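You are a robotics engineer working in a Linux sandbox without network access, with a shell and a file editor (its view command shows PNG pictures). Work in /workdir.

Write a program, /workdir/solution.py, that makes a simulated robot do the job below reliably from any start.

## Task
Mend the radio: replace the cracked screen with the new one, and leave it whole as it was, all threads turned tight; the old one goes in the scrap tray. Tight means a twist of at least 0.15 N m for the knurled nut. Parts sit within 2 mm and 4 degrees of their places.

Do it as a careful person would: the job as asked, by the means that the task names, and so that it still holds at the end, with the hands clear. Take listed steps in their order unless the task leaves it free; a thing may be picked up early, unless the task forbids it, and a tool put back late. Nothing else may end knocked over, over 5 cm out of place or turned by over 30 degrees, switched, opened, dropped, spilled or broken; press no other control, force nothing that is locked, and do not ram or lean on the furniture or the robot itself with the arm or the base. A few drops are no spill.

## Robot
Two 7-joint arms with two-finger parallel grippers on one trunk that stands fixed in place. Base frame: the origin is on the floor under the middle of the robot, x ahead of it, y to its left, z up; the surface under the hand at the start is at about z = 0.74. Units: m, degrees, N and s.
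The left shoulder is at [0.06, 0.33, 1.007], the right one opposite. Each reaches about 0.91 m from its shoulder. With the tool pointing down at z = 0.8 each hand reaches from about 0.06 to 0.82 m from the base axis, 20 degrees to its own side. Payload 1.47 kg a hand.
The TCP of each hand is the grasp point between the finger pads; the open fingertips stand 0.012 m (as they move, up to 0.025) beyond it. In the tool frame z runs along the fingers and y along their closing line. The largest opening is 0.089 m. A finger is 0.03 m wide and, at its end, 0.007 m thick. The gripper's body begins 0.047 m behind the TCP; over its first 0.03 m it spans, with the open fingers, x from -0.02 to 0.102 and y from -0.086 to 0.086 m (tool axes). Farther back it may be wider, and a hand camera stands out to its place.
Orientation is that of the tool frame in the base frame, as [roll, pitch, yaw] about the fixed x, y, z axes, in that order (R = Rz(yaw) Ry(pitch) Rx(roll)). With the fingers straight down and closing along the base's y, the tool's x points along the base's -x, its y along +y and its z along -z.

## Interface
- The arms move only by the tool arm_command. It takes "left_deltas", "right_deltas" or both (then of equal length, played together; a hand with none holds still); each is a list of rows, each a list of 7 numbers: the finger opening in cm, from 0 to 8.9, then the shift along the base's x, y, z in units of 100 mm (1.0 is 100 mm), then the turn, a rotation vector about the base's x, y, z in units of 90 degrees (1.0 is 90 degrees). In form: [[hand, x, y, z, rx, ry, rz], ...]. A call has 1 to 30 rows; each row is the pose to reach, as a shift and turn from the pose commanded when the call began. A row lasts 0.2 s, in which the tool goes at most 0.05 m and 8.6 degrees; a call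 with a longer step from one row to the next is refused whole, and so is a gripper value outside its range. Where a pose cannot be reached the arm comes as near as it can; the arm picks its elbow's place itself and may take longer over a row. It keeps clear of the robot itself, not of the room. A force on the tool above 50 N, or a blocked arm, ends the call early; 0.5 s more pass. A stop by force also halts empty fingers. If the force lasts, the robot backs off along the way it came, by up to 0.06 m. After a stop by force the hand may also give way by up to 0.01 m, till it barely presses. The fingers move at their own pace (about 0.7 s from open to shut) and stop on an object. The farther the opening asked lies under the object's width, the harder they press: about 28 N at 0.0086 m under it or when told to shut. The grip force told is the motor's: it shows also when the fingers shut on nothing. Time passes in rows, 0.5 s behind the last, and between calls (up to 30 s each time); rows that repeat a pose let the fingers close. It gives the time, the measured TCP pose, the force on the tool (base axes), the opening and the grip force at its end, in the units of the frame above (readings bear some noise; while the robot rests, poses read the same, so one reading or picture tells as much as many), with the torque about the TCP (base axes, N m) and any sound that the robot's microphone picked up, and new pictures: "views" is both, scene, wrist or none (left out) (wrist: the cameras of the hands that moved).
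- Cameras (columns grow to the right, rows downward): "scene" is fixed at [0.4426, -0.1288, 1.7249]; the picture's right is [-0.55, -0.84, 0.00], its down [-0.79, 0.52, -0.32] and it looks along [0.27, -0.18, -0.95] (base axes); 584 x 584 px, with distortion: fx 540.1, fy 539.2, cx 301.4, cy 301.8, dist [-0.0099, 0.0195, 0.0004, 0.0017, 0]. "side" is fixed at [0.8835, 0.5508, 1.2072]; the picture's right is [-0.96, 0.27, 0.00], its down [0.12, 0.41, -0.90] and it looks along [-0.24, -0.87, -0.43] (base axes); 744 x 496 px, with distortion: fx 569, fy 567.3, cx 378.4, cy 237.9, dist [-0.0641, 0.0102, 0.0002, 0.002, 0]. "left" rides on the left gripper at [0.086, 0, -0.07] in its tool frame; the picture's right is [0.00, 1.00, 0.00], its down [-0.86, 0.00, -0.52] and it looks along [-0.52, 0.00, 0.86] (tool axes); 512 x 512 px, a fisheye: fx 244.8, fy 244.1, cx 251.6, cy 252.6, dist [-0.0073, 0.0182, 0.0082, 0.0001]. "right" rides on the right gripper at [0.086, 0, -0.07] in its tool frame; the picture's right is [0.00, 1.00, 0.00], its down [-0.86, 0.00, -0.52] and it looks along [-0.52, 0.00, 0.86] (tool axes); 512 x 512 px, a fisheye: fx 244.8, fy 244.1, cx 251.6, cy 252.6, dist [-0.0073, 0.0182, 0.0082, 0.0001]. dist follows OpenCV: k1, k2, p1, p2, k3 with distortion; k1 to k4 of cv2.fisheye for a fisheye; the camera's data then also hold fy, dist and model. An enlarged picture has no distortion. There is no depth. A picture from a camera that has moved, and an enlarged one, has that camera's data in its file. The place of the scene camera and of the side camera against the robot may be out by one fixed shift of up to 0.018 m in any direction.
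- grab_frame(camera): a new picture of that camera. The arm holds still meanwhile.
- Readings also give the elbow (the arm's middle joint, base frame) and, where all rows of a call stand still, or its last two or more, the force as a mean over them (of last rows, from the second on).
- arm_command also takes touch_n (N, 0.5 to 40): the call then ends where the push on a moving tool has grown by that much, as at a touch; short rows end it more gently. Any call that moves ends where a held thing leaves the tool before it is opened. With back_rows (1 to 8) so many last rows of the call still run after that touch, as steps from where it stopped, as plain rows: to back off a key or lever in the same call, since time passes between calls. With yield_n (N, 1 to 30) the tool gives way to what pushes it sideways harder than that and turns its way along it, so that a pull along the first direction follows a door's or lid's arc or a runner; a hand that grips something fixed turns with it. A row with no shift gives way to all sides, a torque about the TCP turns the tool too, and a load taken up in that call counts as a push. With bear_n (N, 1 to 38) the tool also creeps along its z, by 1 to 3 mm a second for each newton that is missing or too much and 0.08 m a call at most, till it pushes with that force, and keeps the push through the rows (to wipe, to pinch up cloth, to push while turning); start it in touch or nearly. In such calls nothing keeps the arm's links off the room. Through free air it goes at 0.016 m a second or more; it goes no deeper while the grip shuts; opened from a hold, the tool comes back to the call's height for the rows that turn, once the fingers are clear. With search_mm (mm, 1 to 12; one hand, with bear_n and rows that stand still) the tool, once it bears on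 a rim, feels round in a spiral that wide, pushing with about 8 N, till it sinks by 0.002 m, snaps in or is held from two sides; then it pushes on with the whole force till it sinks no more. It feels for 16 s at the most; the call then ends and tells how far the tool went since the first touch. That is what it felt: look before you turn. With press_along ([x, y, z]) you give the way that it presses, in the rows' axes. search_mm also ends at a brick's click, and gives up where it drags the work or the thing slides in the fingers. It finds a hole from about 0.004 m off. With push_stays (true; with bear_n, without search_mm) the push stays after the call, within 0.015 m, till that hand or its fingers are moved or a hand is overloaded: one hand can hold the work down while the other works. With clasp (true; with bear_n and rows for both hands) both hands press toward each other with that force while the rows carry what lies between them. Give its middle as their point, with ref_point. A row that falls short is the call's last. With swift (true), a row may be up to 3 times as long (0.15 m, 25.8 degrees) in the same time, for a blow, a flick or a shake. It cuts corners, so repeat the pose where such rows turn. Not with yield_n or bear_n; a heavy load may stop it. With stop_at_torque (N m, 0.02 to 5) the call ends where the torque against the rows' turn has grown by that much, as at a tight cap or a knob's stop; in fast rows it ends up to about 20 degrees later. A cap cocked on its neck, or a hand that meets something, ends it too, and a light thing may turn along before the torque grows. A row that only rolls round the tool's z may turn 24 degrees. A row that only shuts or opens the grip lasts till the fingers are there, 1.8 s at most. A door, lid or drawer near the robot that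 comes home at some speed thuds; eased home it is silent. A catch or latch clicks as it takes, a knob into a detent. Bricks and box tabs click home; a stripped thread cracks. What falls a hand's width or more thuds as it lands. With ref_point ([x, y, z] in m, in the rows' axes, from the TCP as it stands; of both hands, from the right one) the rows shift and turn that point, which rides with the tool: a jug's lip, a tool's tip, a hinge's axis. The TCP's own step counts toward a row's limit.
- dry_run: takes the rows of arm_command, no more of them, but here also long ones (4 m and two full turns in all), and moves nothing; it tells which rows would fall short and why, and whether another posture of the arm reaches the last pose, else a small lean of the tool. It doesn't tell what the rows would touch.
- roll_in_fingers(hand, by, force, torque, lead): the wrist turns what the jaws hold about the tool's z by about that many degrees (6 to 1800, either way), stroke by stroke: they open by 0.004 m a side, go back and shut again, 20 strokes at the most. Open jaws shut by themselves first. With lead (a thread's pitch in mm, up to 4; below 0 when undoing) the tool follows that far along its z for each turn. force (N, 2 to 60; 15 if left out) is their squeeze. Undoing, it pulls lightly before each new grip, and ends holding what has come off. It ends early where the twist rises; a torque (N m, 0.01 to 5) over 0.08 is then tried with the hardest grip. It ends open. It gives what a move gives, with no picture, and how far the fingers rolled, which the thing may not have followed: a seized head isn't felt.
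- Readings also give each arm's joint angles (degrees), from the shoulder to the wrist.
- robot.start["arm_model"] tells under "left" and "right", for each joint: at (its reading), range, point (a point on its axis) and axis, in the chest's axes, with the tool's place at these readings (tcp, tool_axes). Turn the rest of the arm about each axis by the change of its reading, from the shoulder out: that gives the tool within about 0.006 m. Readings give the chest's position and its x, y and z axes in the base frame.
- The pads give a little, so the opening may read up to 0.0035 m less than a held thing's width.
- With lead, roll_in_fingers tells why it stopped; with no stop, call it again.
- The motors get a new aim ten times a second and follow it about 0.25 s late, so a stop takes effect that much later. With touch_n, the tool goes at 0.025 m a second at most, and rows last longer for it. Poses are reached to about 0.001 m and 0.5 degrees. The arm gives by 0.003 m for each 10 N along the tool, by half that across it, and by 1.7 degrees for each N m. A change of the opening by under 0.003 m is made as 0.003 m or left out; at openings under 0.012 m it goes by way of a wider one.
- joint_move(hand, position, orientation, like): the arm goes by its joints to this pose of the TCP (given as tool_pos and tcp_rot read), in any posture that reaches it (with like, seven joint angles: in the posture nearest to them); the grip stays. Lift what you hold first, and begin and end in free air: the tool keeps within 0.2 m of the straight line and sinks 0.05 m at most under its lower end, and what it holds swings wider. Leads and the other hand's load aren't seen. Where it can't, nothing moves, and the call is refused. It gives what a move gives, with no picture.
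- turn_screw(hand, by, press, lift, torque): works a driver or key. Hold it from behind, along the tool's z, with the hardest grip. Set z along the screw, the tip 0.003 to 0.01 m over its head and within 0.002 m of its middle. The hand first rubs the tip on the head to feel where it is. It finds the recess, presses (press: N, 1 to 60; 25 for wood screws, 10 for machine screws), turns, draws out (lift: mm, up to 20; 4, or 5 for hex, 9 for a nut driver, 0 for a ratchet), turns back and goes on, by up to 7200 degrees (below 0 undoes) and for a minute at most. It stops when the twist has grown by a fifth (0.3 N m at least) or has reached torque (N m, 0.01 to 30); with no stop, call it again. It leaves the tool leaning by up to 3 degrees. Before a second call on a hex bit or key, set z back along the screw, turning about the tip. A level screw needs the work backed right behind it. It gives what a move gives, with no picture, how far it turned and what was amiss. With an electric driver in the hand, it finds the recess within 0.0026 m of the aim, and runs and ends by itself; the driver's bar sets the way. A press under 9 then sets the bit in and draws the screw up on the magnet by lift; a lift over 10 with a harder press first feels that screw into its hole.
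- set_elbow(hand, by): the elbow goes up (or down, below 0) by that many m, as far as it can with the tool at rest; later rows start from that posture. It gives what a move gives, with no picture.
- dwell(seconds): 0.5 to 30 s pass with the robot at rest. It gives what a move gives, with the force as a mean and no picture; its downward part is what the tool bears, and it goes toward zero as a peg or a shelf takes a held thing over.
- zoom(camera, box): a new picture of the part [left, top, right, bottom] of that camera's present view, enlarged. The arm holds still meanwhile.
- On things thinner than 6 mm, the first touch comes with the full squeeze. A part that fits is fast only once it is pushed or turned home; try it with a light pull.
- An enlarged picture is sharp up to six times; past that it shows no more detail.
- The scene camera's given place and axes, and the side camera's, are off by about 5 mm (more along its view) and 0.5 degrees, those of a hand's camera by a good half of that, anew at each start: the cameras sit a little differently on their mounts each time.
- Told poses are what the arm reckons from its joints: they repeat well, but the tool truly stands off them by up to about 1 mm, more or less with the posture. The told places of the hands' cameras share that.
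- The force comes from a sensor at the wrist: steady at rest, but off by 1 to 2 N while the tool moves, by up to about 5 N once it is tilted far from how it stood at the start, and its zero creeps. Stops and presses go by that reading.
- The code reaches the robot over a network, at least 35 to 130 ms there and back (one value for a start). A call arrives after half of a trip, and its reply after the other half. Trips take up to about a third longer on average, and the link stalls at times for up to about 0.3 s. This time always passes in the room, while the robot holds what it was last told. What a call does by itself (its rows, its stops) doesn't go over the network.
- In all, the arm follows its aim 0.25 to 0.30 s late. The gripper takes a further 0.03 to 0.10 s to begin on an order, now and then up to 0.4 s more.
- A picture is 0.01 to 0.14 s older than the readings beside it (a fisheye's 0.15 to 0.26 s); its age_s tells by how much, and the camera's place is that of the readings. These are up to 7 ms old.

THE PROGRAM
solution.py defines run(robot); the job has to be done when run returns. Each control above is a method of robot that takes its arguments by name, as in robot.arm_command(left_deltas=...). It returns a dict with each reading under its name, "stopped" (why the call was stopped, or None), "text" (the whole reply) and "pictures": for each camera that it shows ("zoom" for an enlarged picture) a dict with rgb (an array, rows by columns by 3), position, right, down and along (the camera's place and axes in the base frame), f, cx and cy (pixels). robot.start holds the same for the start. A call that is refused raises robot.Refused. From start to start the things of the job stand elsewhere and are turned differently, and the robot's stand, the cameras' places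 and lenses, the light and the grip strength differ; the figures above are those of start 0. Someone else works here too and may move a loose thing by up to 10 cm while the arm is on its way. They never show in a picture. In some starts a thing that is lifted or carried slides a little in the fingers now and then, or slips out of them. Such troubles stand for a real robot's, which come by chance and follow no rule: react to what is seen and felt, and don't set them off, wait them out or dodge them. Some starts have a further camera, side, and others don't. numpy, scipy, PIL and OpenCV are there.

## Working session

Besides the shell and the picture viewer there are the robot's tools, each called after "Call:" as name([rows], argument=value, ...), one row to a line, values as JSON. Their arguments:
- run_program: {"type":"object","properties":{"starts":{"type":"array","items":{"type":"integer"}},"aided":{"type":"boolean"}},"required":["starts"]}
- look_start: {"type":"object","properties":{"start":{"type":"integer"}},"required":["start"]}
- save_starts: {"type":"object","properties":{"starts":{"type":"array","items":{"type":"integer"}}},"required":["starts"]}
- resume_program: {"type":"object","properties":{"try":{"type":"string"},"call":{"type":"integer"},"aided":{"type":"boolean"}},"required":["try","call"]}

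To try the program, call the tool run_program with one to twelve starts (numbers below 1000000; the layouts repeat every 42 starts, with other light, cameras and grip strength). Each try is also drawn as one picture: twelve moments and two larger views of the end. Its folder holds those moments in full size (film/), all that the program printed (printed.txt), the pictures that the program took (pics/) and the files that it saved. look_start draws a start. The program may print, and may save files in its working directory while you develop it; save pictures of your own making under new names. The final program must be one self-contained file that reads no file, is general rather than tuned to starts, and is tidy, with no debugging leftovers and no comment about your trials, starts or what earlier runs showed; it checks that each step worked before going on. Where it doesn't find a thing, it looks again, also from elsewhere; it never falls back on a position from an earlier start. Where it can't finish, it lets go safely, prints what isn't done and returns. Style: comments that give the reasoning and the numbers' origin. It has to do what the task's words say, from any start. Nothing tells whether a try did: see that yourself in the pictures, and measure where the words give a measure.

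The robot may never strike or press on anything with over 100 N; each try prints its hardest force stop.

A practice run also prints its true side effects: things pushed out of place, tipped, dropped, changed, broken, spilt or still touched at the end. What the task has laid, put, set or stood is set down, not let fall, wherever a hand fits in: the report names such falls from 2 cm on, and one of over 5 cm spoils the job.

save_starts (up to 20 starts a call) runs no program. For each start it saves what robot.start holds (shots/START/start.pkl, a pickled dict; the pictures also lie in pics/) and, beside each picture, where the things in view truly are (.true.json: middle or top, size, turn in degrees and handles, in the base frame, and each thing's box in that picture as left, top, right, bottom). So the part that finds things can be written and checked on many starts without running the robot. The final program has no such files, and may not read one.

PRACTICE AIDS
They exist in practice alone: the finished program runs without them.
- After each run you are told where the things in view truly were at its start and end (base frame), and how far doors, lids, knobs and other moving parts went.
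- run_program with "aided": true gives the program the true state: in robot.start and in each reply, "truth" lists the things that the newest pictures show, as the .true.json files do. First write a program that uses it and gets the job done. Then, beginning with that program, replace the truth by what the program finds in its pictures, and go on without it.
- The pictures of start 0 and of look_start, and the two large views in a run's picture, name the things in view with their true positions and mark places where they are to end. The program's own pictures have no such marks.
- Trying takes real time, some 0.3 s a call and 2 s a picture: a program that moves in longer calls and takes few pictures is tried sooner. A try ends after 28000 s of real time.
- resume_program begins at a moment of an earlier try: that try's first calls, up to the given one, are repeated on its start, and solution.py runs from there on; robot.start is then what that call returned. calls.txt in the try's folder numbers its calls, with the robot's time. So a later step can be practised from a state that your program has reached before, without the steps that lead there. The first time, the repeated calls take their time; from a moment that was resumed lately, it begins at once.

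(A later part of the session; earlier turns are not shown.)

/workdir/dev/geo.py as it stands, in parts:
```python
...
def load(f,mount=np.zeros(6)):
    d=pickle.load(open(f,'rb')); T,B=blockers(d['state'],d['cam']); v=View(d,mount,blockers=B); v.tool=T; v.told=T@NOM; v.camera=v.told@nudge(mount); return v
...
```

```bash
cd /workdir && cat src/b_arm.py && cat build.sh && cat dev/hook.py && cat lg.py
```

```text
# ---------------------------------------------------------------- one arm

class Trouble(Exception):
    """A step went wrong; a fresh look and another try may mend it."""


CAMERA = pose(0.086, 0, -0.07, 90, 0, -31.2)
TIP = 0.024
CLEAR = 0.816
ROLL_SHARE = 0.92


def hand(x, y, z, yaw, tilt=0.0):
    """The tool pointing down, camera toward `yaw`, with the fingertips swung that way by `tilt`."""
    return pose(x, y, z, yaw, -tilt, 180)


class Arm:
    def __init__(self, robot, readings, side):
        self.robot, self.readings, self.side = robot, readings, side
        self.sense = 1 if side == 'left' else -1
        self.shoulder = np.array([0.06, 0.33 * self.sense, 1.007])
        self.aim, self.opening = self.tool, min(self.read('grip_width'), 0.089)
        self.part = self.held = self.bias = self.idle = None
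        self.mount = np.zeros(6)
        self.first_view = View(robot.start['pictures'][side], self.camera, blockers=self.blockers())

    def read(self, name):
        return self.readings[f'{self.side}_{name}']

    @property
    def tool(self):
        return pose(*self.read('tool_pos'), *self.read('tcp_rot')[::-1])

    @property
    def camera(self):
        return self.tool @ CAMERA @ nudge(self.mount)

    @property
    def wrist(self):
        return self.read('joint angles')[6]

    def outward(self, T):
        return np.degrees(np.arctan2(T[1, 3] - self.shoulder[1], T[0, 3] - self.shoulder[0]))

    def reaches(self, T):
        arm = self.shoulder - apply(T, [0, 0, -0.247])
        axial = arm @ T[:3, 2]
        stretch = np.hypot(axial, np.sqrt(max(arm @ arm - axial ** 2, 0)) - 0.076)
        return stretch < 0.635 and abs(wrap(yaw_of(T) - self.outward(T))) < 150 and self.sense * T[1, 3] > -0.25

    def above(self, T, held=None):
        """T, raised if need be till the fingertips and a part held at `held` pass over the radio."""
        held = self.held if held is None else held
        lowest = T[2, 3] - TIP - 4 * MM
        if held is not None:
            lowest = min(lowest, (T @ held)[2, 3])
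        return shifted(T, UP * max(CLEAR - lowest, 0))

    def send(self, steps, **options):
        """Plays (shift, turn) steps from the commanded pose and keeps track of it. Returns why it stopped early."""
        rows = [np.r_[100 * self.opening, 10 * shift, turn / 90].tolist() for shift, turn in steps]
        self.readings.update(self.robot.arm_command(**{f'{self.side}_deltas': rows}, **options))
        stopped, (shift, turn) = self.readings['stopped'], steps[-1]
        if stopped and "row's line" in stopped and shift.any():
            self.aim = shifted(self.aim, shift * ((self.tool - self.aim)[:3, 3] @ shift) / (shift @ shift))
        elif stopped or 'bear_n' in options:
            self.aim = self.tool
        else:
            self.aim = moved(self.aim, shift, turn)
        if self.part and self.read('grip_width') < self.part.width - 4 * MM:
            part, self.part = self.part, None
            part.pose, part.lost, self.held = self.tool @ self.held, True, None
            raise Trouble(f'the {part.name} slipped out of the fingers')
        return stopped

    def move(self, T, step=0.04, rest=0, spin=0.0, **options):
        """Goes straight to T, turning by `spin` about the vertical on the way, and rests there for some rows."""
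        start = self.aim
        shift, turn = (T - start)[:3, 3], rotvec(start, moved(T, np.zeros(3), -spin * UP))
        count = int(max(np.linalg.norm(shift) / step, (abs(spin) + np.linalg.norm(turn)) / 8)) + 1
        shares = np.r_[np.arange(1, count + 1) / count, np.ones(rest)]
        path = [moved(moved(start, shift * s, turn * s), np.zeros(3), spin * s * UP) for s in shares]
        for first in range(0, len(path), 22):
            steps = [((P - self.aim)[:3, 3], rotvec(self.aim, P)) for P in path[first:first + 22]]
            stopped = self.send(steps, **options)
            if stopped:
                return stopped
        return None

    def rise(self, height, **options):
        return self.move(shifted(self.aim, UP * height), **options)

    def go(self, T):
        """Travels through free air to T and settles there."""
        clear = self.above(self.aim)
        if clear[2, 3] > self.aim[2, 3] + 3 * MM:
            self.move(clear, step=0.015)
        for _ in range(3):
            spin = wrap(yaw_of(T) - yaw_of(self.aim))
            wrist = self.wrist + self.sense * (spin - self.outward(T) + self.outward(self.aim))
            if abs(wrist) > 180:
                spin -= self.sense * np.sign(wrist) * 360
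            self.move(T, step=0.025 if self.part else 0.04, rest=3, spin=spin)
            distance, angle = apart(self.aim, self.tool)
            share = 0.3 if distance < 2 * MM and angle < 1.5 else 1
            self.aim = moved(self.aim, share * (self.tool - self.aim)[:3, 3], share * rotvec(self.aim, self.tool))
            if share < 1 and apart(self.aim, T)[0] < 2 * MM:
                return
        raise Trouble(f'the {self.side} arm did not get where it was sent')

    def lower(self, T, force, step):
        """Goes down to T unless it meets something; a touch is tried twice, since the moving sensor is noisy."""
        height = np.inf
        while self.move(T, step=step, touch_n=force):
            if self.tool[2, 3] > height - 1.5 * MM:
                return False
            height = self.tool[2, 3]
        return True

    def roll(self, degrees, per_row=23.9, **options):
        """Turns about the tool's axis, anticlockwise as seen from above."""
        count, axis = int(abs(degrees) / per_row) + 1, -self.aim[:3, 2]
        return self.send([(np.zeros(3), axis * degrees * (i + 1) / count) for i in range(count)], **options)

    def wind(self, wrist):
        self.roll(self.sense * (wrist - self.wrist) / ROLL_SHARE)

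    def set_fingers(self, opening):
        self.opening = opening
        self.send([(np.zeros(3), np.zeros(3))])

    def shut_on(self, part):
        self.idle = self.read('ft_force')[2], self.read('moment')[2]
        self.set_fingers(0.0)
        if abs(self.read('grip_width') - part.width) > 3 * MM:
            self.set_fingers(part.opening)
            raise Trouble(f'the fingers did not shut on the {part.name}')

    def let_go(self):
        part, self.part = self.part, None
        part.pose, self.held = self.tool @ self.held, None
        self.set_fingers(part.opening)

    def tug(self):
        """Pulls lightly on what the fingers hold. Returns whether it is fast."""
        start = self.aim
        for _ in range(2):
            self.rise(3 * MM, rest=2)
            if self.read('ft_force')[2] < self.idle[0] - 1.7:
                self.move(start)
                return True
        return False

    def blockers(self):
        tool, gap = self.tool, self.read('grip_width') / 2 - MM
        boxes = [(tool, np.array([-0.04, -0.086, -0.15]), np.array([0.04, 0.086, -0.047]))]
        for T in (tool, tool @ pose(yaw=180)):
            boxes += [(T, np.array([-0.017, gap, -0.03]), np.array([0.017, gap + 0.015, 0.026])),
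                      (T, np.array([-0.02, gap, -0.07]), np.array([0.02, gap + 0.041, -0.008]))]
        return boxes

    def view(self, shape=None, T=None, margin=8 * MM, past_part=True):
        """A picture from the hand's camera, enlarged round the shape at T if one is given."""
        blockers, first = self.blockers(), self.first_view
        if self.part and past_part:
            size = self.part.shape.size * [0.5, 0.5, 1] + 2 * MM
            blockers.append((self.tool @ self.held, size * [-1, -1, 0], size))
        if shape is None:
            picture = self.robot.grab_frame(camera=self.side)['pictures'][self.side]
        else:
            rim = np.concatenate([loop.levels + loop.normals * margin for loop in shape.loops], None).reshape(-1, 3)
            pixels = np.clip(View(first.picture, self.camera, first.mat).project(apply(T, rim)), 50, 462)
            middle, half = (pixels.max(0) + pixels.min(0)) / 2, max(np.ptp(pixels, axis=0).max() / 2, 43)
            box = np.clip(np.r_[middle - half, middle + half], 0, 512).astype(int).tolist()
            picture = self.robot.zoom(camera=self.side, box=box)['pictures']['zoom']
        return View(picture, self.camera, first.mat, blockers)

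    def viewpoint(self, shape, T):
        """A pose from which the shape is seen whole and clear of the fingers, leaning no more than the reach asks."""
        back, height = (0.015, 0.14) if shape.radius > 0.05 else (0.04, 0.09)
        for tilt in range(0, 61, 5):
            P = hand(*T[:2, 3], T[2, 3] + shape.top, self.outward(T), tilt) @ pose(-back, 0, -height)
            P = P @ pose(z=(P - self.above(P))[2, 3] / np.cos(np.radians(tilt)))
            if self.reaches(P):
                return P
        return None
#!/bin/bash
# usage: build.sh [dev] [extra file]
cd /workdir
cat src/a_vision.py src/b_arm.py src/c_job.py > src/all.py
if [ "$1" = dev ]; then cat src/all.py dev/hook.py $2 > solution.py; else cp src/all.py solution.py; fi
python -c "import solution" && wc -l solution.py


# ======== development hook
import time as _time, pickle as _pickle, traceback as _tb, sys as _sys
np.set_printoptions(precision=2, suppress=True, linewidth=220)
_S = dict(n=0, job=None)
_NAMES = {id(v): k for k, v in list(globals().items()) if isinstance(v, Shape)}
def _show(T): return '(%.1f %.1f %.1f | %.1f %.1f %.1f)' % (*(T[:3, 3] * 1000), *Rotation.from_matrix(T[:3, :3]).as_euler('xyz', degrees=True))
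def _log(*a): print('  [%6.1f #%d]' % (_S['job'].right.readings['clock'] if _S['job'] else 0, _S['n']), *a)
_fit = fit
def fit(view, shape, T, loose=LYING, spans=(4, 2, 1, 0.6)):
    P, q = _fit(view, shape, T, loose, spans)
    _log('fit', _NAMES.get(id(shape)), _sys._getframe(1).f_code.co_name, _show(P), 'd', _show(inv(T) @ P), 'q %.2f' % q, 'pic', getattr(view, 'number', '-'))
    if hasattr(view, 'number') and q >= getattr(view, 'best', -1):
        view.best = q
        im = (255 * np.clip(view.picture['rgb'] / 255 * 1.5, 0, 1) ** .8).astype(np.uint8)[..., ::-1].copy()
        pts, ac, fo, c, off = match_edges(view, shape, P, MM)
        for p, cc, o in zip(view.project(apply(P, pts)), c, off):
            cv2.circle(im, tuple(np.round(p * 8).astype(int)), 8, (0, 255, 0) if cc > CONTRAST and abs(o) < .6 * MM else (0, 0, 255), -1, cv2.LINE_AA, 3)
        cv2.imwrite('f%04d.jpg' % view.number, im)
    return P, q
_view = Arm.view
def _v(self, *a, **k):
    v = _view(self, *a, **k); v.number = _S['n']
    _pickle.dump(dict(picture={k: x for k, x in v.picture.items() if k != 'rgb'}, png=cv2.imencode('.png', v.picture['rgb'])[1], camera=v.camera, mat=v.mat, blockers=v.blockers, tool=self.tool), open('v%04d.pkl' % v.number, 'wb'))
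    return v
Arm.view = _v
class _Robot:
    def __init__(s, r): s._r, s.start, s.Refused = r, r.start, r.Refused
    def __getattr__(s, name):
        def call(**k):
            _S['n'] += 1
            r = getattr(s._r, name)(**k)
            if name == 'arm_command':
                h = 'left' if 'left_deltas' in k else 'right'; rows = k[h + '_deltas']
                opts = {a: b for a, b in k.items() if 'deltas' not in a}
                print('    [%6.1f #%d]' % (r['clock'], _S['n']), h[0], _sys._getframe(2).f_code.co_name, len(rows), np.array(rows[-1]) * [1, 100, 100, 100, 90, 90, 90], opts or '', '->', np.array(r[h + '_tool_pos']) * 1000, r[h + '_tcp_rot'], 'F', r[h + '_ft_force'], 'Mz', r[h + '_moment'][2], 'w', r[h + '_grip_width'], 'j', r[h + '_joint angles'][1], r[h + '_joint angles'][6], '|', ' / '.join(r['text'].split('chest axes')[1].split('\n')[1:])[:330].replace("the force on the tool changed by as much as was asked; the commanded pose now lies on the row's line, as far along as the tool got", 'TOUCH'))
            return r
        return call
_init = Job.__init__
def _i(self, robot): _init(self, robot); _S['job'] = self
Job.__init__ = _i
_cal = calibrate
def calibrate(s, z):
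    m, r = _cal(s, z); _log('mount', m / RADIANS, 'misfit %.1f' % r); return m, r
_spot = Job.free_spot
def _fs(self, part, near, usable):
    T = _spot(self, part, near, usable); _log('spot', part.name, _show(T))
    im = cv2.cvtColor(self.mat.astype(np.uint8) * 120, cv2.COLOR_GRAY2BGR)
    for t, P in [(t, P) for t in [self.body, self.tray, *self.parts] for P in (t.pose, t.spot) if P is not None] + [(part, T)]:
        cv2.circle(im, tuple(np.round((P[1::-1, 3] - self.ground[0, 0, 1::-1]) / .005).astype(int)), int(t.shape.radius / .005), (0, 0, 255) if P is T else (0, 255, 255))
    cv2.imwrite('spot%04d.png' % _S['n'], im[::-1, ::-1])
    return T
Job.free_spot = _fs
_ch = Job.check_hold
def _c(self, arm):
    h = arm.held; r = _ch(self, arm); _log('hold', arm.part.name, r, _show(h), '->', _show(arm.held)); return r
Job.check_hold = _c
_run = run
def run(robot):
    try: _run(_Robot(robot))
    except Exception: print(_tb.format_exc())
    print('END clock', _S['job'].right.readings['clock'], 'calls', _S['n'])
import sys,re
f,a,b=sys.argv[1],int(sys.argv[2]),int(sys.argv[3]); n=0
for l in open(f'runs/{f}/printed.txt'):
    m=re.search(r'#(\d+)\]',l)
    if m: n=int(m.group(1))
    if a<=n<=b:
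        l=re.sub(r'\s+',' ',l.strip()).replace('[ ','[').replace(' ]',']').replace('the commanded pose is now the measured one','').replace('(right hand)','').replace('-0. ','0 ').replace('. ',' ').replace('.]',']').replace("'",'').replace(', ',' ')
        print(l[:int(sys.argv[4]) if len(sys.argv)>4 else 260])
```

```bash
cd /workdir && cat src/c_job.py
```

```text
# ---------------------------------------------------------------- the things and how they are held

class Thing:
    def __init__(self, name, shape):
        self.name, self.shape = name, shape
        self.pose = self.spot = None
        self.fitted = self.lost = False


class Part(Thing):
    def __init__(self, name, shape, seat, width, opening, tips, yaws, entry, grip_y=0, fitted=True):
        super().__init__(name, shape)
        self.seat = pose(*np.array(seat) * MM)
        self.width, self.opening, self.tips, self.entry = np.array([width, opening, tips, entry]) * MM
        self.yaws, self.grip_y, self.fitted, self.turned = yaws, grip_y * MM, fitted, 0

    def grasp(self, yaw, tilt):
        """The tool's pose in the part's axes."""
        return hand(0, self.grip_y, self.tips + 0.01 * np.sin(np.radians(tilt)), yaw, tilt) @ pose(z=-TIP)


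def nearest_like(T, shape, reference):
    """Of the poses that look the same as T, the one turned least from the reference."""
    turn = wrap(yaw_of(reference) - yaw_of(T))
    return T @ pose(yaw=round(turn / shape.period) * shape.period if shape.period else turn)


def recognise(view, shape, guess, half):
    """The best fit (pose, support) of the shape near the guess."""
    loose = (20, 20, 2, 0, 0, 10)
    best = fit(view, shape, guess, loose)
    if best[1] < SURE:
        for _, rough in candidates(view, shape, guess[2, 3], guess[:2, 3], (half, half), 2):
            for flip in (0, 180) if shape.period == 360 else (0,):
                best = max(best, fit(view, shape, rough @ pose(yaw=flip), loose, (8, 4, 2, 1, 0.6)), key=lambda b: b[1])
    T = nearest_like(best[0], shape, guess)
    T[2, 3] = guess[2, 3]
    return T, best[1]


def on_mat(view, shape, T):
    """Whether mat shows round the shape, as it doesn't round the drawings of the instruction sheet."""
    colours = view.colours(apply(pose(*T[:2, 3], TABLE), ring(2000 * shape.radius + 40, 0, WHITE).points)[None])
    return (colours == 'mat').sum() > 0.5 * (colours != '').sum()


SURE, LIKELY = 0.85, 0.6
STROKE = 300
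PITCH = 1 * MM
AREA = (0.6, -0.1), (0.4, 0.65)


class Job:
    def __init__(self, robot):
        self.robot, readings = robot, dict(robot.start)
        self.left, self.right = Arm(robot, readings, 'left'), Arm(robot, readings, 'right')
        self.parked = set()
        self.body, self.tray = Thing('radio', BODY), Thing('scrap tray', TRAY)
        self.nuts = [Part(f'{side} nut', NUT, (x, -50, 42), 24.3, 40, 4, range(0, 360, 30), 9)
                     for side, x in (('left', -64), ('right', 64))]
        self.plate = Part('face plate', PLATE, (0, 0, 26), 14.1, 35, 20, (90, -90), 13, grip_y=4)
        self.frame = Part('screen frame', FRAME, (0, -46, 26), 45.1, 62, 3, (0, 180), 14)
        self.old, self.new = (Part(name, SCREEN, (0, -46, 21), 31.8, 50, 8, (0, 180), 5, fitted=fitted)
                              for name, fitted in (('cracked screen', True), ('new screen', False)))
        self.parts = [*self.nuts, self.plate, self.frame, self.old, self.new]
        self.ground = grid(*AREA, TABLE, 5 * MM)
        self.mat = np.zeros(self.ground.shape[:2], bool)
        for view in (View(robot.start['pictures']['scene']), self.left.first_view, self.right.first_view):
            self.note_mat(view)

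    # ------------------------------------------------------------ room to work

    def park(self, arm):
        if arm not in self.parked:
            T = hand(0.33, 0.45 * arm.sense, 1.05, 0)
            turn = np.clip(arm.sense * arm.wrist, -140, 140)
            arm.go(hand(*T[:3, 3], arm.outward(T) + turn))
            self.parked.add(arm)

    def use(self, arm):
        self.park(self.left if arm is self.right else self.right)
        self.parked.discard(arm)
        return arm

    def note_mat(self, view):
        self.mat |= view.colours(self.ground) == 'mat'
        return view

    def free_spot(self, part, near, usable):
        """The place nearest to `near` with bare mat round it, of those that are usable."""
        mat = cv2.medianBlur(self.mat.astype(np.uint8), 3)
        room = cv2.distanceTransform(np.pad(mat, 1), cv2.DIST_L2, 5)[1:-1, 1:-1] * 5 * MM
        for thing in [self.body, self.tray, *self.parts]:
            for T in (thing.pose, thing.spot):
                if thing is not part and T is not None and not thing.fitted:
                    room = np.minimum(room, np.linalg.norm((self.ground - T[:3, 3])[..., :2], axis=-1) - thing.shape.radius)
        want = max(part.shape.radius + 0.03, 0.085)
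        cost = np.linalg.norm((self.ground - near[:3, 3])[..., :2], axis=-1) + 10 * np.maximum(want - room, 0)
        for i, j in zip(*np.unravel_index(np.argsort(cost, axis=None), cost.shape)):
            if room[i, j] > want - 0.03 and usable(pose(*self.ground[i, j])):
                return pose(*self.ground[i, j])
        raise Trouble(f'no free place for the {part.name}')

    # ------------------------------------------------------------ finding things

    def others_at(self, thing, T):
        return any(other is not thing and other.shape is thing.shape and other.pose is not None
                   and apart(other.pose, T)[0] < thing.shape.radius for other in self.parts)

    def guesses(self, arm, thing, z):
        """Where the thing may be: where it was, then what wider and wider pictures suggest."""
        def suggested(view, centre, half):
            for score, T in candidates(self.note_mat(view), thing.shape, z, centre, half, 4):
                if score > 0.25 and on_mat(view, thing.shape, T) and not self.others_at(thing, T):
                    yield T

        if thing.pose is not None:
            last = pose(*thing.pose[:2, 3], z, yaw_of(thing.pose))
            yield last
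            overhead = arm.viewpoint(PLATE, shifted(last, 0.05 * UP))
            if overhead is not None:
                self.use(arm).go(overhead)
                yield from suggested(arm.view(), last[:2, 3], (0.14, 0.14))
        self.park(self.left)
        self.park(self.right)
        yield from suggested(View(self.robot.grab_frame(camera='scene')['pictures']['scene']), *AREA)
        for looker, y in ((self.right, -0.45), (self.right, -0.15), (self.left, 0.15)):
            self.use(looker).go(hand(0.5, y, 1.0, 0, 30))
            yield from suggested(looker.view(), (0.6, y), (0.35, 0.3))

    def look(self, arm, thing, T):
        """Looks closely at where the thing is thought to be. Returns its pose, or None if it isn't there."""
        margin = 0.03
        for _ in range(3):
            viewpoint = arm.viewpoint(thing.shape, T)
            if viewpoint is None:
                return None
            self.use(arm).go(viewpoint)
            guess, view = T, arm.view(thing.shape, T, margin)
            T, support = recognise(view, thing.shape, guess, margin)
            if support < (0.35 if apart(T, guess)[0] > 0.01 else LIKELY):
                return None
            if support > LIKELY and apart(T, guess)[0] < 0.01:
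                return T
        return None

    def find(self, thing, arm=None, z=TABLE):
        arm = arm or self.right
        for guess in self.guesses(arm, thing, z):
            T = self.look(arm, thing, guess)
            if T is not None:
                thing.pose, thing.lost = T, False
                return T
        raise Trouble(f'the {thing.name} is nowhere to be seen')

    def place_radio(self, T):
        self.body.pose = T
        for part in self.parts:
            if part.fitted:
                part.pose = T @ part.seat

    def find_radio(self):
        if self.plate.fitted:
            self.place_radio(self.find(self.plate, z=TABLE + self.plate.seat[2, 3]) @ inv(self.plate.seat))
        else:
            self.place_radio(self.find(self.body))

    def check_radio(self, arm):
        """Measures the radio again from where the hand is, past the part that it holds."""
        shape, seat = (PLATE, self.plate.seat) if self.plate.fitted else (BODY, np.eye(4))
        T, support = fit(arm.view(shape, self.body.pose @ seat), shape, self.body.pose @ seat)
        if support < LIKELY:
            raise Trouble('the radio is not where it was')
        self.place_radio(T @ inv(seat))

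    def calibrate(self):
        arm, sightings = self.right, []
        self.find_radio()
        plate = self.plate.pose
        outward = arm.outward(plate)
        for turn, back in ((-110, 0), (0, 0.06), (0, 0), (110, 0)):
            T = hand(*plate[:2, 3], plate[2, 3] + 0.15, outward + turn)
            while back > 0 or not arm.reaches(T):
                T, back = shifted(T, pose(yaw=outward)[:3, 0] * -0.01), back - 0.01
            arm.go(T)
            view = arm.view(PLATE, plate, 0.015)
            rough, _ = fit(view, PLATE, plate, spans=(8, 6, 4))
            seen, support = fit(view, PLATE, rough, (5, 5, 5, 1, 1, 1), (3, 2, 1, 0.6))
            if support < LIKELY:
                raise Trouble('the radio is not where it was')
            sightings.append((arm.tool @ CAMERA, arm.tool @ CAMERA @ inv(view.camera) @ seen))
            if back > -0.02 or turn:
                self.note_mat(arm.view())
        mount, misfit = calibrate(sightings, plate[2, 3])
        if misfit > 5:
            raise Trouble('the pictures of the radio disagree')
        arm.mount = mount

    def survey(self):
        self.calibrate()
        self.find(self.tray)
        self.find(self.new)

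    # ------------------------------------------------------------ taking and setting down

    def choose_grasp(self, arm, part, places, most_tilt=55):
        """The least tilted grasp with which the arm reaches the part at all these places, or None."""
        for tilt in range(0, most_tilt + 1, 5):
            for yaw in sorted(part.yaws, key=lambda y: abs(wrap(y + yaw_of(places[0]) - arm.outward(places[0])))):
                grasp = part.grasp(yaw, tilt)
                if all(self.serves(arm, grasp, T) for T in places):
                    return grasp
        return None

    @staticmethod
    def serves(arm, grasp, T):
        return arm.reaches(T @ grasp) and arm.reaches(arm.above(T @ grasp, inv(grasp)))

    def pick(self, arm, part, grasp):
        if grasp is None:
            raise Trouble(f'the {part.name} is out of reach')
        tool = part.pose @ grasp
        self.use(arm).opening = part.opening
        arm.go(arm.above(tool))
        if not arm.lower(tool, 5, 5 * MM):
            raise Trouble(f'something is in the way of the fingers at the {part.name}')
        arm.shut_on(part)
        self.take_hold(arm, part)
        arm.move(arm.above(arm.aim), step=0.008)

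    def take_hold(self, arm, part):
        """Measures how the part lies in the fingers while it still stands level at a known height."""
        arm.rise(0, rest=1)
        view = arm.view(part.shape, part.pose)
        level, _ = fit(view, part.shape, part.pose, (3, 3, 0, 0, 0, 3), (3, 2, 1, 0.6))
        free, support = fit(view, part.shape, level, FREE, (2, 1, 0.6))
        if support < LIKELY:
            arm.set_fingers(part.opening)
            raise Trouble(f'the fingers are not on the {part.name} as they should be')
        arm.part, arm.held, arm.bias = part, inv(arm.tool) @ level, inv(free) @ level
        part.fitted = False

    def check_hold(self, arm):
        """Measures the held part again, since it may have slid."""
        shape, expected = arm.part.shape, arm.tool @ arm.held @ inv(arm.bias)
        view = arm.view(shape, expected, 12 * MM, past_part=False)
        seen, support = fit(view, shape, expected, FREE, (2, 1, 0.6))
        if support < SURE:
            seen, support = max((seen, support), fit(view, shape, expected, FREE, (8, 6, 4, 2, 1, 0.6)), key=lambda b: b[1])
        if support < LIKELY:
            return False
        arm.held = inv(arm.tool) @ seen @ arm.bias
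        return True

    def set_down(self, arm, T):
        part = arm.part
        arm.go(arm.above(T @ inv(arm.held)))
        self.check_hold(arm)
        tool = T @ inv(arm.held)
        arm.go(arm.above(tool))
        if arm.lower(shifted(tool, 0.012 * UP), 4, 5 * MM):
            arm.lower(shifted(tool, -0.008 * UP), 2.5, 2 * MM)
        if arm.tool[2, 3] > tool[2, 3] + 6 * MM:
            self.mat[np.linalg.norm((self.ground - T[:3, 3])[..., :2], axis=-1) < part.shape.radius] = False
            part.spot = None
            raise Trouble(f'the {part.name} met something on its way down')
        arm.let_go()
        part.pose, part.spot = T, None
        arm.move(arm.above(arm.aim), step=0.02)

    def set_aside(self, arm):
        part, grasp = arm.part, inv(arm.held)
        turn = pose(yaw=yaw_of(arm.tool @ arm.held))
        if part.spot is None or not self.serves(arm, grasp, part.spot @ turn):
            part.spot = self.free_spot(part, arm.tool, lambda T: self.serves(arm, grasp, T @ turn))
        self.set_down(arm, part.spot @ turn)

    def relay(self, part, arm, taker, near):
        """Sets the held part down where the other hand, or the same one held otherwise, takes it easily."""
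        grasp = inv(arm.held)

        def lying(T):
            T = T @ pose(yaw=taker.outward(T))
            return min((T, T @ pose(yaw=180)), key=lambda P: abs(wrap(yaw_of(P @ grasp) - arm.outward(P))))

        self.set_down(arm, lying(self.free_spot(part, near, lambda T: self.serves(arm, grasp, lying(T)) and
                                                self.choose_grasp(taker, part, [lying(T)], 0) is not None)))

    def locate(self, part):
        if part.fitted:
            self.find_radio()
        else:
            self.find(part)

    # ------------------------------------------------------------ taking the radio apart

    def over_stud(self, nut, wrist):
        arm = self.use(self.right)
        self.find_radio()
        arm.opening = nut.opening
        stud = pose(*nut.pose[:3, 3], arm.outward(nut.pose)) @ nut.grasp(0, 0)
        arm.go(arm.above(stud))
        arm.wind(wrist)
        stud = hand(*stud[:3, 3], yaw_of(arm.aim))
        arm.go(arm.above(stud))
        if not arm.lower(shifted(stud, UP * PITCH * max(nut.turned, 0) / 360), 5, 5 * MM):
            raise Trouble(f'something is in the way of the fingers at the {nut.name}')
        return arm

    def unscrew(self, nut):
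        if self.plate.spot is None:
            self.plate.spot = self.free_spot(self.plate, self.body.pose, lambda T: self.choose_grasp(
                self.right, self.plate, [T @ pose(yaw=yaw_of(self.body.pose))], 0) is not None)
        if not nut.fitted:
            return self.find(nut)
        arm = self.over_stud(nut, 140)
        while True:
            arm.shut_on(nut)
            arm.roll(STROKE)
            nut.turned += STROKE
            if not arm.tug():
                break
            arm.set_fingers(nut.opening)
            if nut.turned > 15 * STROKE:
                raise Trouble(f'the {nut.name} does not come off')
            arm.roll(-STROKE)
            arm.rise(PITCH * STROKE / 360)
        arm.part, arm.held, arm.bias, nut.fitted = nut, inv(nut.grasp(0, 0)), np.eye(4), False
        arm.move(arm.above(arm.aim), step=0.008)
        arm.wind(0)
        self.set_aside(arm)

    def remove(self, part):
        self.locate(part)
        if part.fitted:
            self.pick(self.right, part, self.choose_grasp(self.right, part, [part.pose], 15))
            self.set_aside(self.right)

    def bin_place(self, arm, grasp):
        """How the screen is to lie in the tray when this arm holds it so."""
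        outward = arm.outward(self.tray.pose)
        return pose(*self.tray.pose[:2, 3], TABLE + 4 * MM, outward - yaw_of(grasp)) @ pose(yaw=0)

    def bin_grasp(self, arm, most_tilt):
        screen = self.old
        for tilt in range(0, most_tilt + 1, 5):
            for yaw in sorted(screen.yaws, key=lambda y: abs(wrap(y + yaw_of(screen.pose) - arm.outward(screen.pose)))):
                grasp = screen.grasp(yaw, tilt)
                if self.serves(arm, grasp, screen.pose) and self.serves(arm, grasp, self.bin_place(arm, grasp)):
                    return grasp
        return None

    def scrap(self):
        screen = self.old
        self.find(self.tray)
        arm = min((self.right, self.left), key=lambda arm: max(apart(pose(*arm.shoulder), self.tray.pose)[0], 0.72))
        self.locate(screen)
        if self.bin_grasp(arm, 0 if screen.fitted else 55) is None or (screen.fitted and arm is self.left):
            self.pick(self.right, screen, self.choose_grasp(self.right, screen, [screen.pose]))
            self.relay(screen, self.right, arm, self.tray.pose)
            self.find(screen, arm)
        self.pick(arm, screen, self.bin_grasp(arm, 55))
        arm.go(arm.above(self.bin_place(arm, inv(arm.held)) @ inv(arm.held)))
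        T, support = recognise(arm.view(TRAY, self.tray.pose, 0.02), TRAY, self.tray.pose, 0.02)
        if support < LIKELY:
            raise Trouble('the scrap tray is not where it was')
        self.tray.pose = T
        self.set_down(arm, self.bin_place(arm, inv(arm.held)))
        if self.look(arm, screen, screen.pose) is None:
            raise Trouble('the cracked screen does not show in the tray')

    # ------------------------------------------------------------ putting it together

    def fetch(self, part):
        """Picks the part up with the right hand such that it can be fitted, by way of a nearer place if need be."""
        def fitting_grasp():
            seat = self.body.pose @ part.seat
            seats = [seat @ pose(yaw=yaw) for yaw in range(0, 360, part.shape.period or 30)]
            seats.sort(key=lambda T: abs(wrap(yaw_of(T) - yaw_of(part.pose))))
            most_tilt = 15 if part is self.plate else 0
            for seat in seats:
                grasp = self.choose_grasp(self.right, part, [part.pose, seat], most_tilt)
                if grasp is not None:
                    return grasp, seat
            return None, None

        self.find_radio()
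        self.find(part)
        if fitting_grasp()[0] is None:
            for most_tilt, arm in product((20, 55), (self.right, self.left)):
                grasp = self.choose_grasp(arm, part, [part.pose], most_tilt)
                if grasp is not None:
                    break
            if arm is self.left:
                self.find(part, arm)
            self.pick(arm, part, grasp)
            self.relay(part, arm, self.right, self.body.pose)
            self.find(part)
        grasp, seat = fitting_grasp()
        self.pick(self.right, part, grasp)
        return inv(self.body.pose) @ seat

    def height_over(self, seat):
        return (self.right.tool @ self.right.held - seat)[2, 3]

    def install(self, part):
        arm = self.right
        place = self.fetch(part)
        hover = arm.above(self.body.pose @ place @ inv(arm.held))
        arm.go(hover @ pose(-0.1 if part is self.plate else 0))
        self.check_radio(arm)
        if not self.check_hold(arm):
            raise Trouble(f'the {part.name} has slid in the fingers')
        seat = self.body.pose @ place
        tool = seat @ inv(arm.held)
        arm.go(arm.above(tool))
        if arm.lower(shifted(tool, (part.entry + 4 * MM) * UP), 4, 5 * MM):
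            arm.lower(shifted(tool, -4 * MM * UP), 3, 2 * MM)
        for _ in range(3):
            if not 2 * MM < self.height_over(seat) < part.entry + 3 * MM:
                break
            arm.send([(np.zeros(3), np.zeros(3))] * 5, bear_n=5, search_mm=3, press_along=[0, 0, -1])
        if self.height_over(seat) > 2 * MM:
            raise Trouble(f'the {part.name} does not go into its seat')
        arm.let_go()
        part.fitted = True

    def start_nut(self, nut):
        arm = self.right
        self.fetch(nut)

        def tool():
            stud, held = self.body.pose @ nut.seat, arm.aim @ arm.held
            return shifted(arm.aim, (stud - held)[:3, 3])

        stud = self.body.pose @ nut.seat
        arm.go(arm.above(hand(*tool()[:3, 3], arm.outward(stud))))
        self.check_radio(arm)
        arm.wind(-140)
        arm.go(arm.above(hand(*tool()[:3, 3], yaw_of(arm.aim))))
        if not self.check_hold(arm):
            raise Trouble(f'the {nut.name} has slid in the fingers')
        if arm.lower(shifted(tool(), (nut.entry + 4 * MM) * UP), 4, 5 * MM):
            arm.lower(tool(), 3, 2 * MM)
        arm.rise(-MM)
        arm.roll(-STROKE)
        if not arm.tug():
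            raise Trouble(f'the {nut.name} did not catch its thread')
        arm.let_go()
        nut.fitted, nut.turned = True, nut.turned - STROKE

    def tighten(self, nut):
        arm = self.over_stud(nut, -140)
        arm.shut_on(nut)
        room, firm, feel = STROKE, 0, 0
        while firm < 3:
            if nut.turned < -3 * STROKE:
                raise Trouble(f'the {nut.name} does not come tight')
            if room < 6:
                arm.set_fingers(nut.opening)
                arm.roll(STROKE - room)
                arm.shut_on(nut)
                room = STROKE
            before = yaw_of(arm.aim)
            if feel > 0:
                arm.roll(-6)
                twist = arm.read('moment')[2] - arm.idle[1]
                firm += twist >= 0.2
                feel = 8 if twist > 0.1 else feel - 1
            else:
                feel = 8 * bool(arm.roll(-room, 23.9 if nut.turned > 3 * STROKE else 12, stop_at_torque=0.2))
            turn = (before - yaw_of(arm.aim) + 20) % 360 - 20
            room, nut.turned = room - turn, nut.turned - turn
        arm.set_fingers(nut.opening)

    # ------------------------------------------------------------ the whole job

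    def steps(self):
        yield 'find the radio, the new screen and the tray', self.survey
        for nut in self.nuts:
            yield f'unscrew the {nut.name}', partial(self.unscrew, nut)
        for part in (self.plate, self.frame):
            yield f'take out the {part.name}', partial(self.remove, part)
        yield 'put the cracked screen in the scrap tray', self.scrap
        for part in (self.new, self.frame, self.plate):
            yield f'fit the {part.name}', partial(self.install, part)
        for nut in self.nuts:
            yield f'start the {nut.name}', partial(self.start_nut, nut)
            yield f'tighten the {nut.name}', partial(self.tighten, nut)

    def free_hands(self):
        for arm in (self.right, self.left):
            if arm.part:
                self.set_aside(arm)
            elif arm.opening < 0.03:
                arm.set_fingers(0.04)


def run(robot):
    job = Job(robot)
    steps = list(job.steps())
    for number, (name, step) in enumerate(steps):
        for _ in range(5):
            try:
                job.free_hands()
                step()
                print(f'done: {name}')
                break
            except Trouble as trouble:
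                print(f'{name}: {trouble}')
        else:
            print('not done:', '; '.join(name for name, _ in steps[number:]))
            break
    job.free_hands()
    job.park(job.right)
    job.park(job.left)
```

```bash
cd /workdir && grep -v "^  " runs/020_start37/printed.txt; grep -n "did not catch\|not where" runs/020_start37/printed.txt; ls runs/020_start37 | head -30
```

```text
done: find the radio, the new screen and the tray
done: unscrew the left nut
done: unscrew the right nut
done: take out the face plate
done: take out the screen frame
done: put the cracked screen in the scrap tray
done: fit the new screen
done: fit the screen frame
done: fit the face plate
start the left nut: the left nut did not catch its thread
start the left nut: the left nut did not catch its thread
done: start the left nut
done: tighten the left nut
start the right nut: the right nut did not catch its thread
start the right nut: the right nut did not catch its thread
start the right nut: the radio is not where it was
done: start the right nut
done: tighten the right nut
END clock 964.4 calls 568
352:start the left nut: the left nut did not catch its thread
388:start the left nut: the left nut did not catch its thread
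493:start the right nut: the right nut did not catch its thread
530:start the right nut: the right nut did not catch its thread
555:start the right nut: the radio is not where it was
calls.txt
f0005.jpg
f0007.jpg
f0010.jpg
f0013.jpg
f0016.jpg
f0021.jpg
f0025.jpg
f0027.jpg
f0088.jpg
f0096.jpg
f0157.jpg
f0165.jpg
f0170.jpg
f0173.jpg
f0181.jpg
f0186.jpg
f0189.jpg
f0197.jpg
f0199.jpg
f0204.jpg
f0207.jpg
f0216.jpg
f0221.jpg
f0224.jpg
f0226.jpg
f0234.jpg
f0237.jpg
f0239.jpg
f0244.jpg
```

```bash
cd /workdir && grep -v "^  " runs/020_start11/printed.txt; python - <<'E'
import pickle,numpy as np
s=pickle.load(open('shots/11/start.pkl','rb'))
m=s['arm_model']
for side in ('left','right'):
    print(side, m[side].keys() if isinstance(m[side],dict) else type(m[side]))
    print(m[side])
E
```

```text
done: find the radio, the new screen and the tray
done: unscrew the left nut
done: unscrew the right nut
done: take out the face plate
done: take out the screen frame
done: put the cracked screen in the scrap tray
fit the new screen: the right arm did not get where it was sent
fit the new screen: the right arm did not get where it was sent
fit the new screen: the right arm did not get where it was sent
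fit the new screen: the right arm did not get where it was sent
fit the new screen: the right arm did not get where it was sent
not done: fit the new screen; fit the screen frame; fit the face plate; start the left nut; tighten the left nut; start the right nut; tighten the right nut
END clock 495.8 calls 293
left dict_keys(['at', 'range', 'point', 'axis', 'slides', 'tcp', 'tool_axes'])
{'at': [44.21, -17.83, -7.5, 118.21, -2.29, 79.46, -142.57], 'range': [[-175.0, 175.0], [-116.0, 118.0], [-175.0, 175.0], [-3.0, 181.0], [-175.0, 175.0], [-95.0, 178.0], [-175.0, 175.0]], 'point': [[0.06, 0.33, 0.0], [0.06, 0.33, 0.0], [-0.0043, 0.3925, 0.2789], [0.036, 0.3629, 0.2949], [0.3163, 0.1519, 0.3085], [0.3163, 0.1519, 0.3085], [0.3767, 0.1056, 0.2115]], 'axis': [[0.0, 0.0, -1.0], [0.6972, 0.7168, 0.0], [0.2194, -0.2135, -0.952], [0.6022, 0.7974, -0.04], [-0.7802, 0.5983, 0.1825], [0.6085, 0.7936, -0.0007], [0.0001, 0.0008, 1.0]], 'slides': [False, False, False, False, False, False, False], 'tcp': [0.3766, 0.1054, 0.0617], 'tool_axes': [[-1.0, 0.0008, 0.0001], [0.0008, 1.0, -0.0008], [-0.0001, -0.0008, -1.0]]}
right dict_keys(['at', 'range', 'point', 'axis', 'slides', 'tcp', 'tool_axes'])
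{'at': [73.02, -45.56, -40.29, 124.86, -27.53, 92.68, -139.12], 'range': [[-175.0, 175.0], [-116.0, 118.0], [-175.0, 175.0], [-3.0, 181.0], [-175.0, 175.0], [-95.0, 178.0], [-175.0, 175.0]], 'point': [[0.06, -0.33, 0.0], [0.06, -0.33, 0.0], [-0.0011, -0.5301, 0.2051], [0.0396, -0.5132, 0.2337], [0.3191, -0.3182, 0.3184], [0.3191, -0.3182, 0.3184], [0.3765, -0.2684, 0.2214]], 'axis': [[0.0, 0.0, 1.0], [-0.9564, 0.292, 0.0], [-0.2085, -0.6829, 0.7001], [-0.5973, 0.6558, 0.4617], [0.7547, 0.6544, 0.0468], [-0.6552, 0.7555, 0.0], [0.0001, 0.0, -1.0]], 'slides': [False, False, False, False, False, False, False], 'tcp': [0.3765, -0.2684, 0.0716], 'tool_axes': [[-1.0, -0.0009, -0.0001], [-0.0009, 1.0, 0.0], [0.0001, 0.0, -1.0]]}
```

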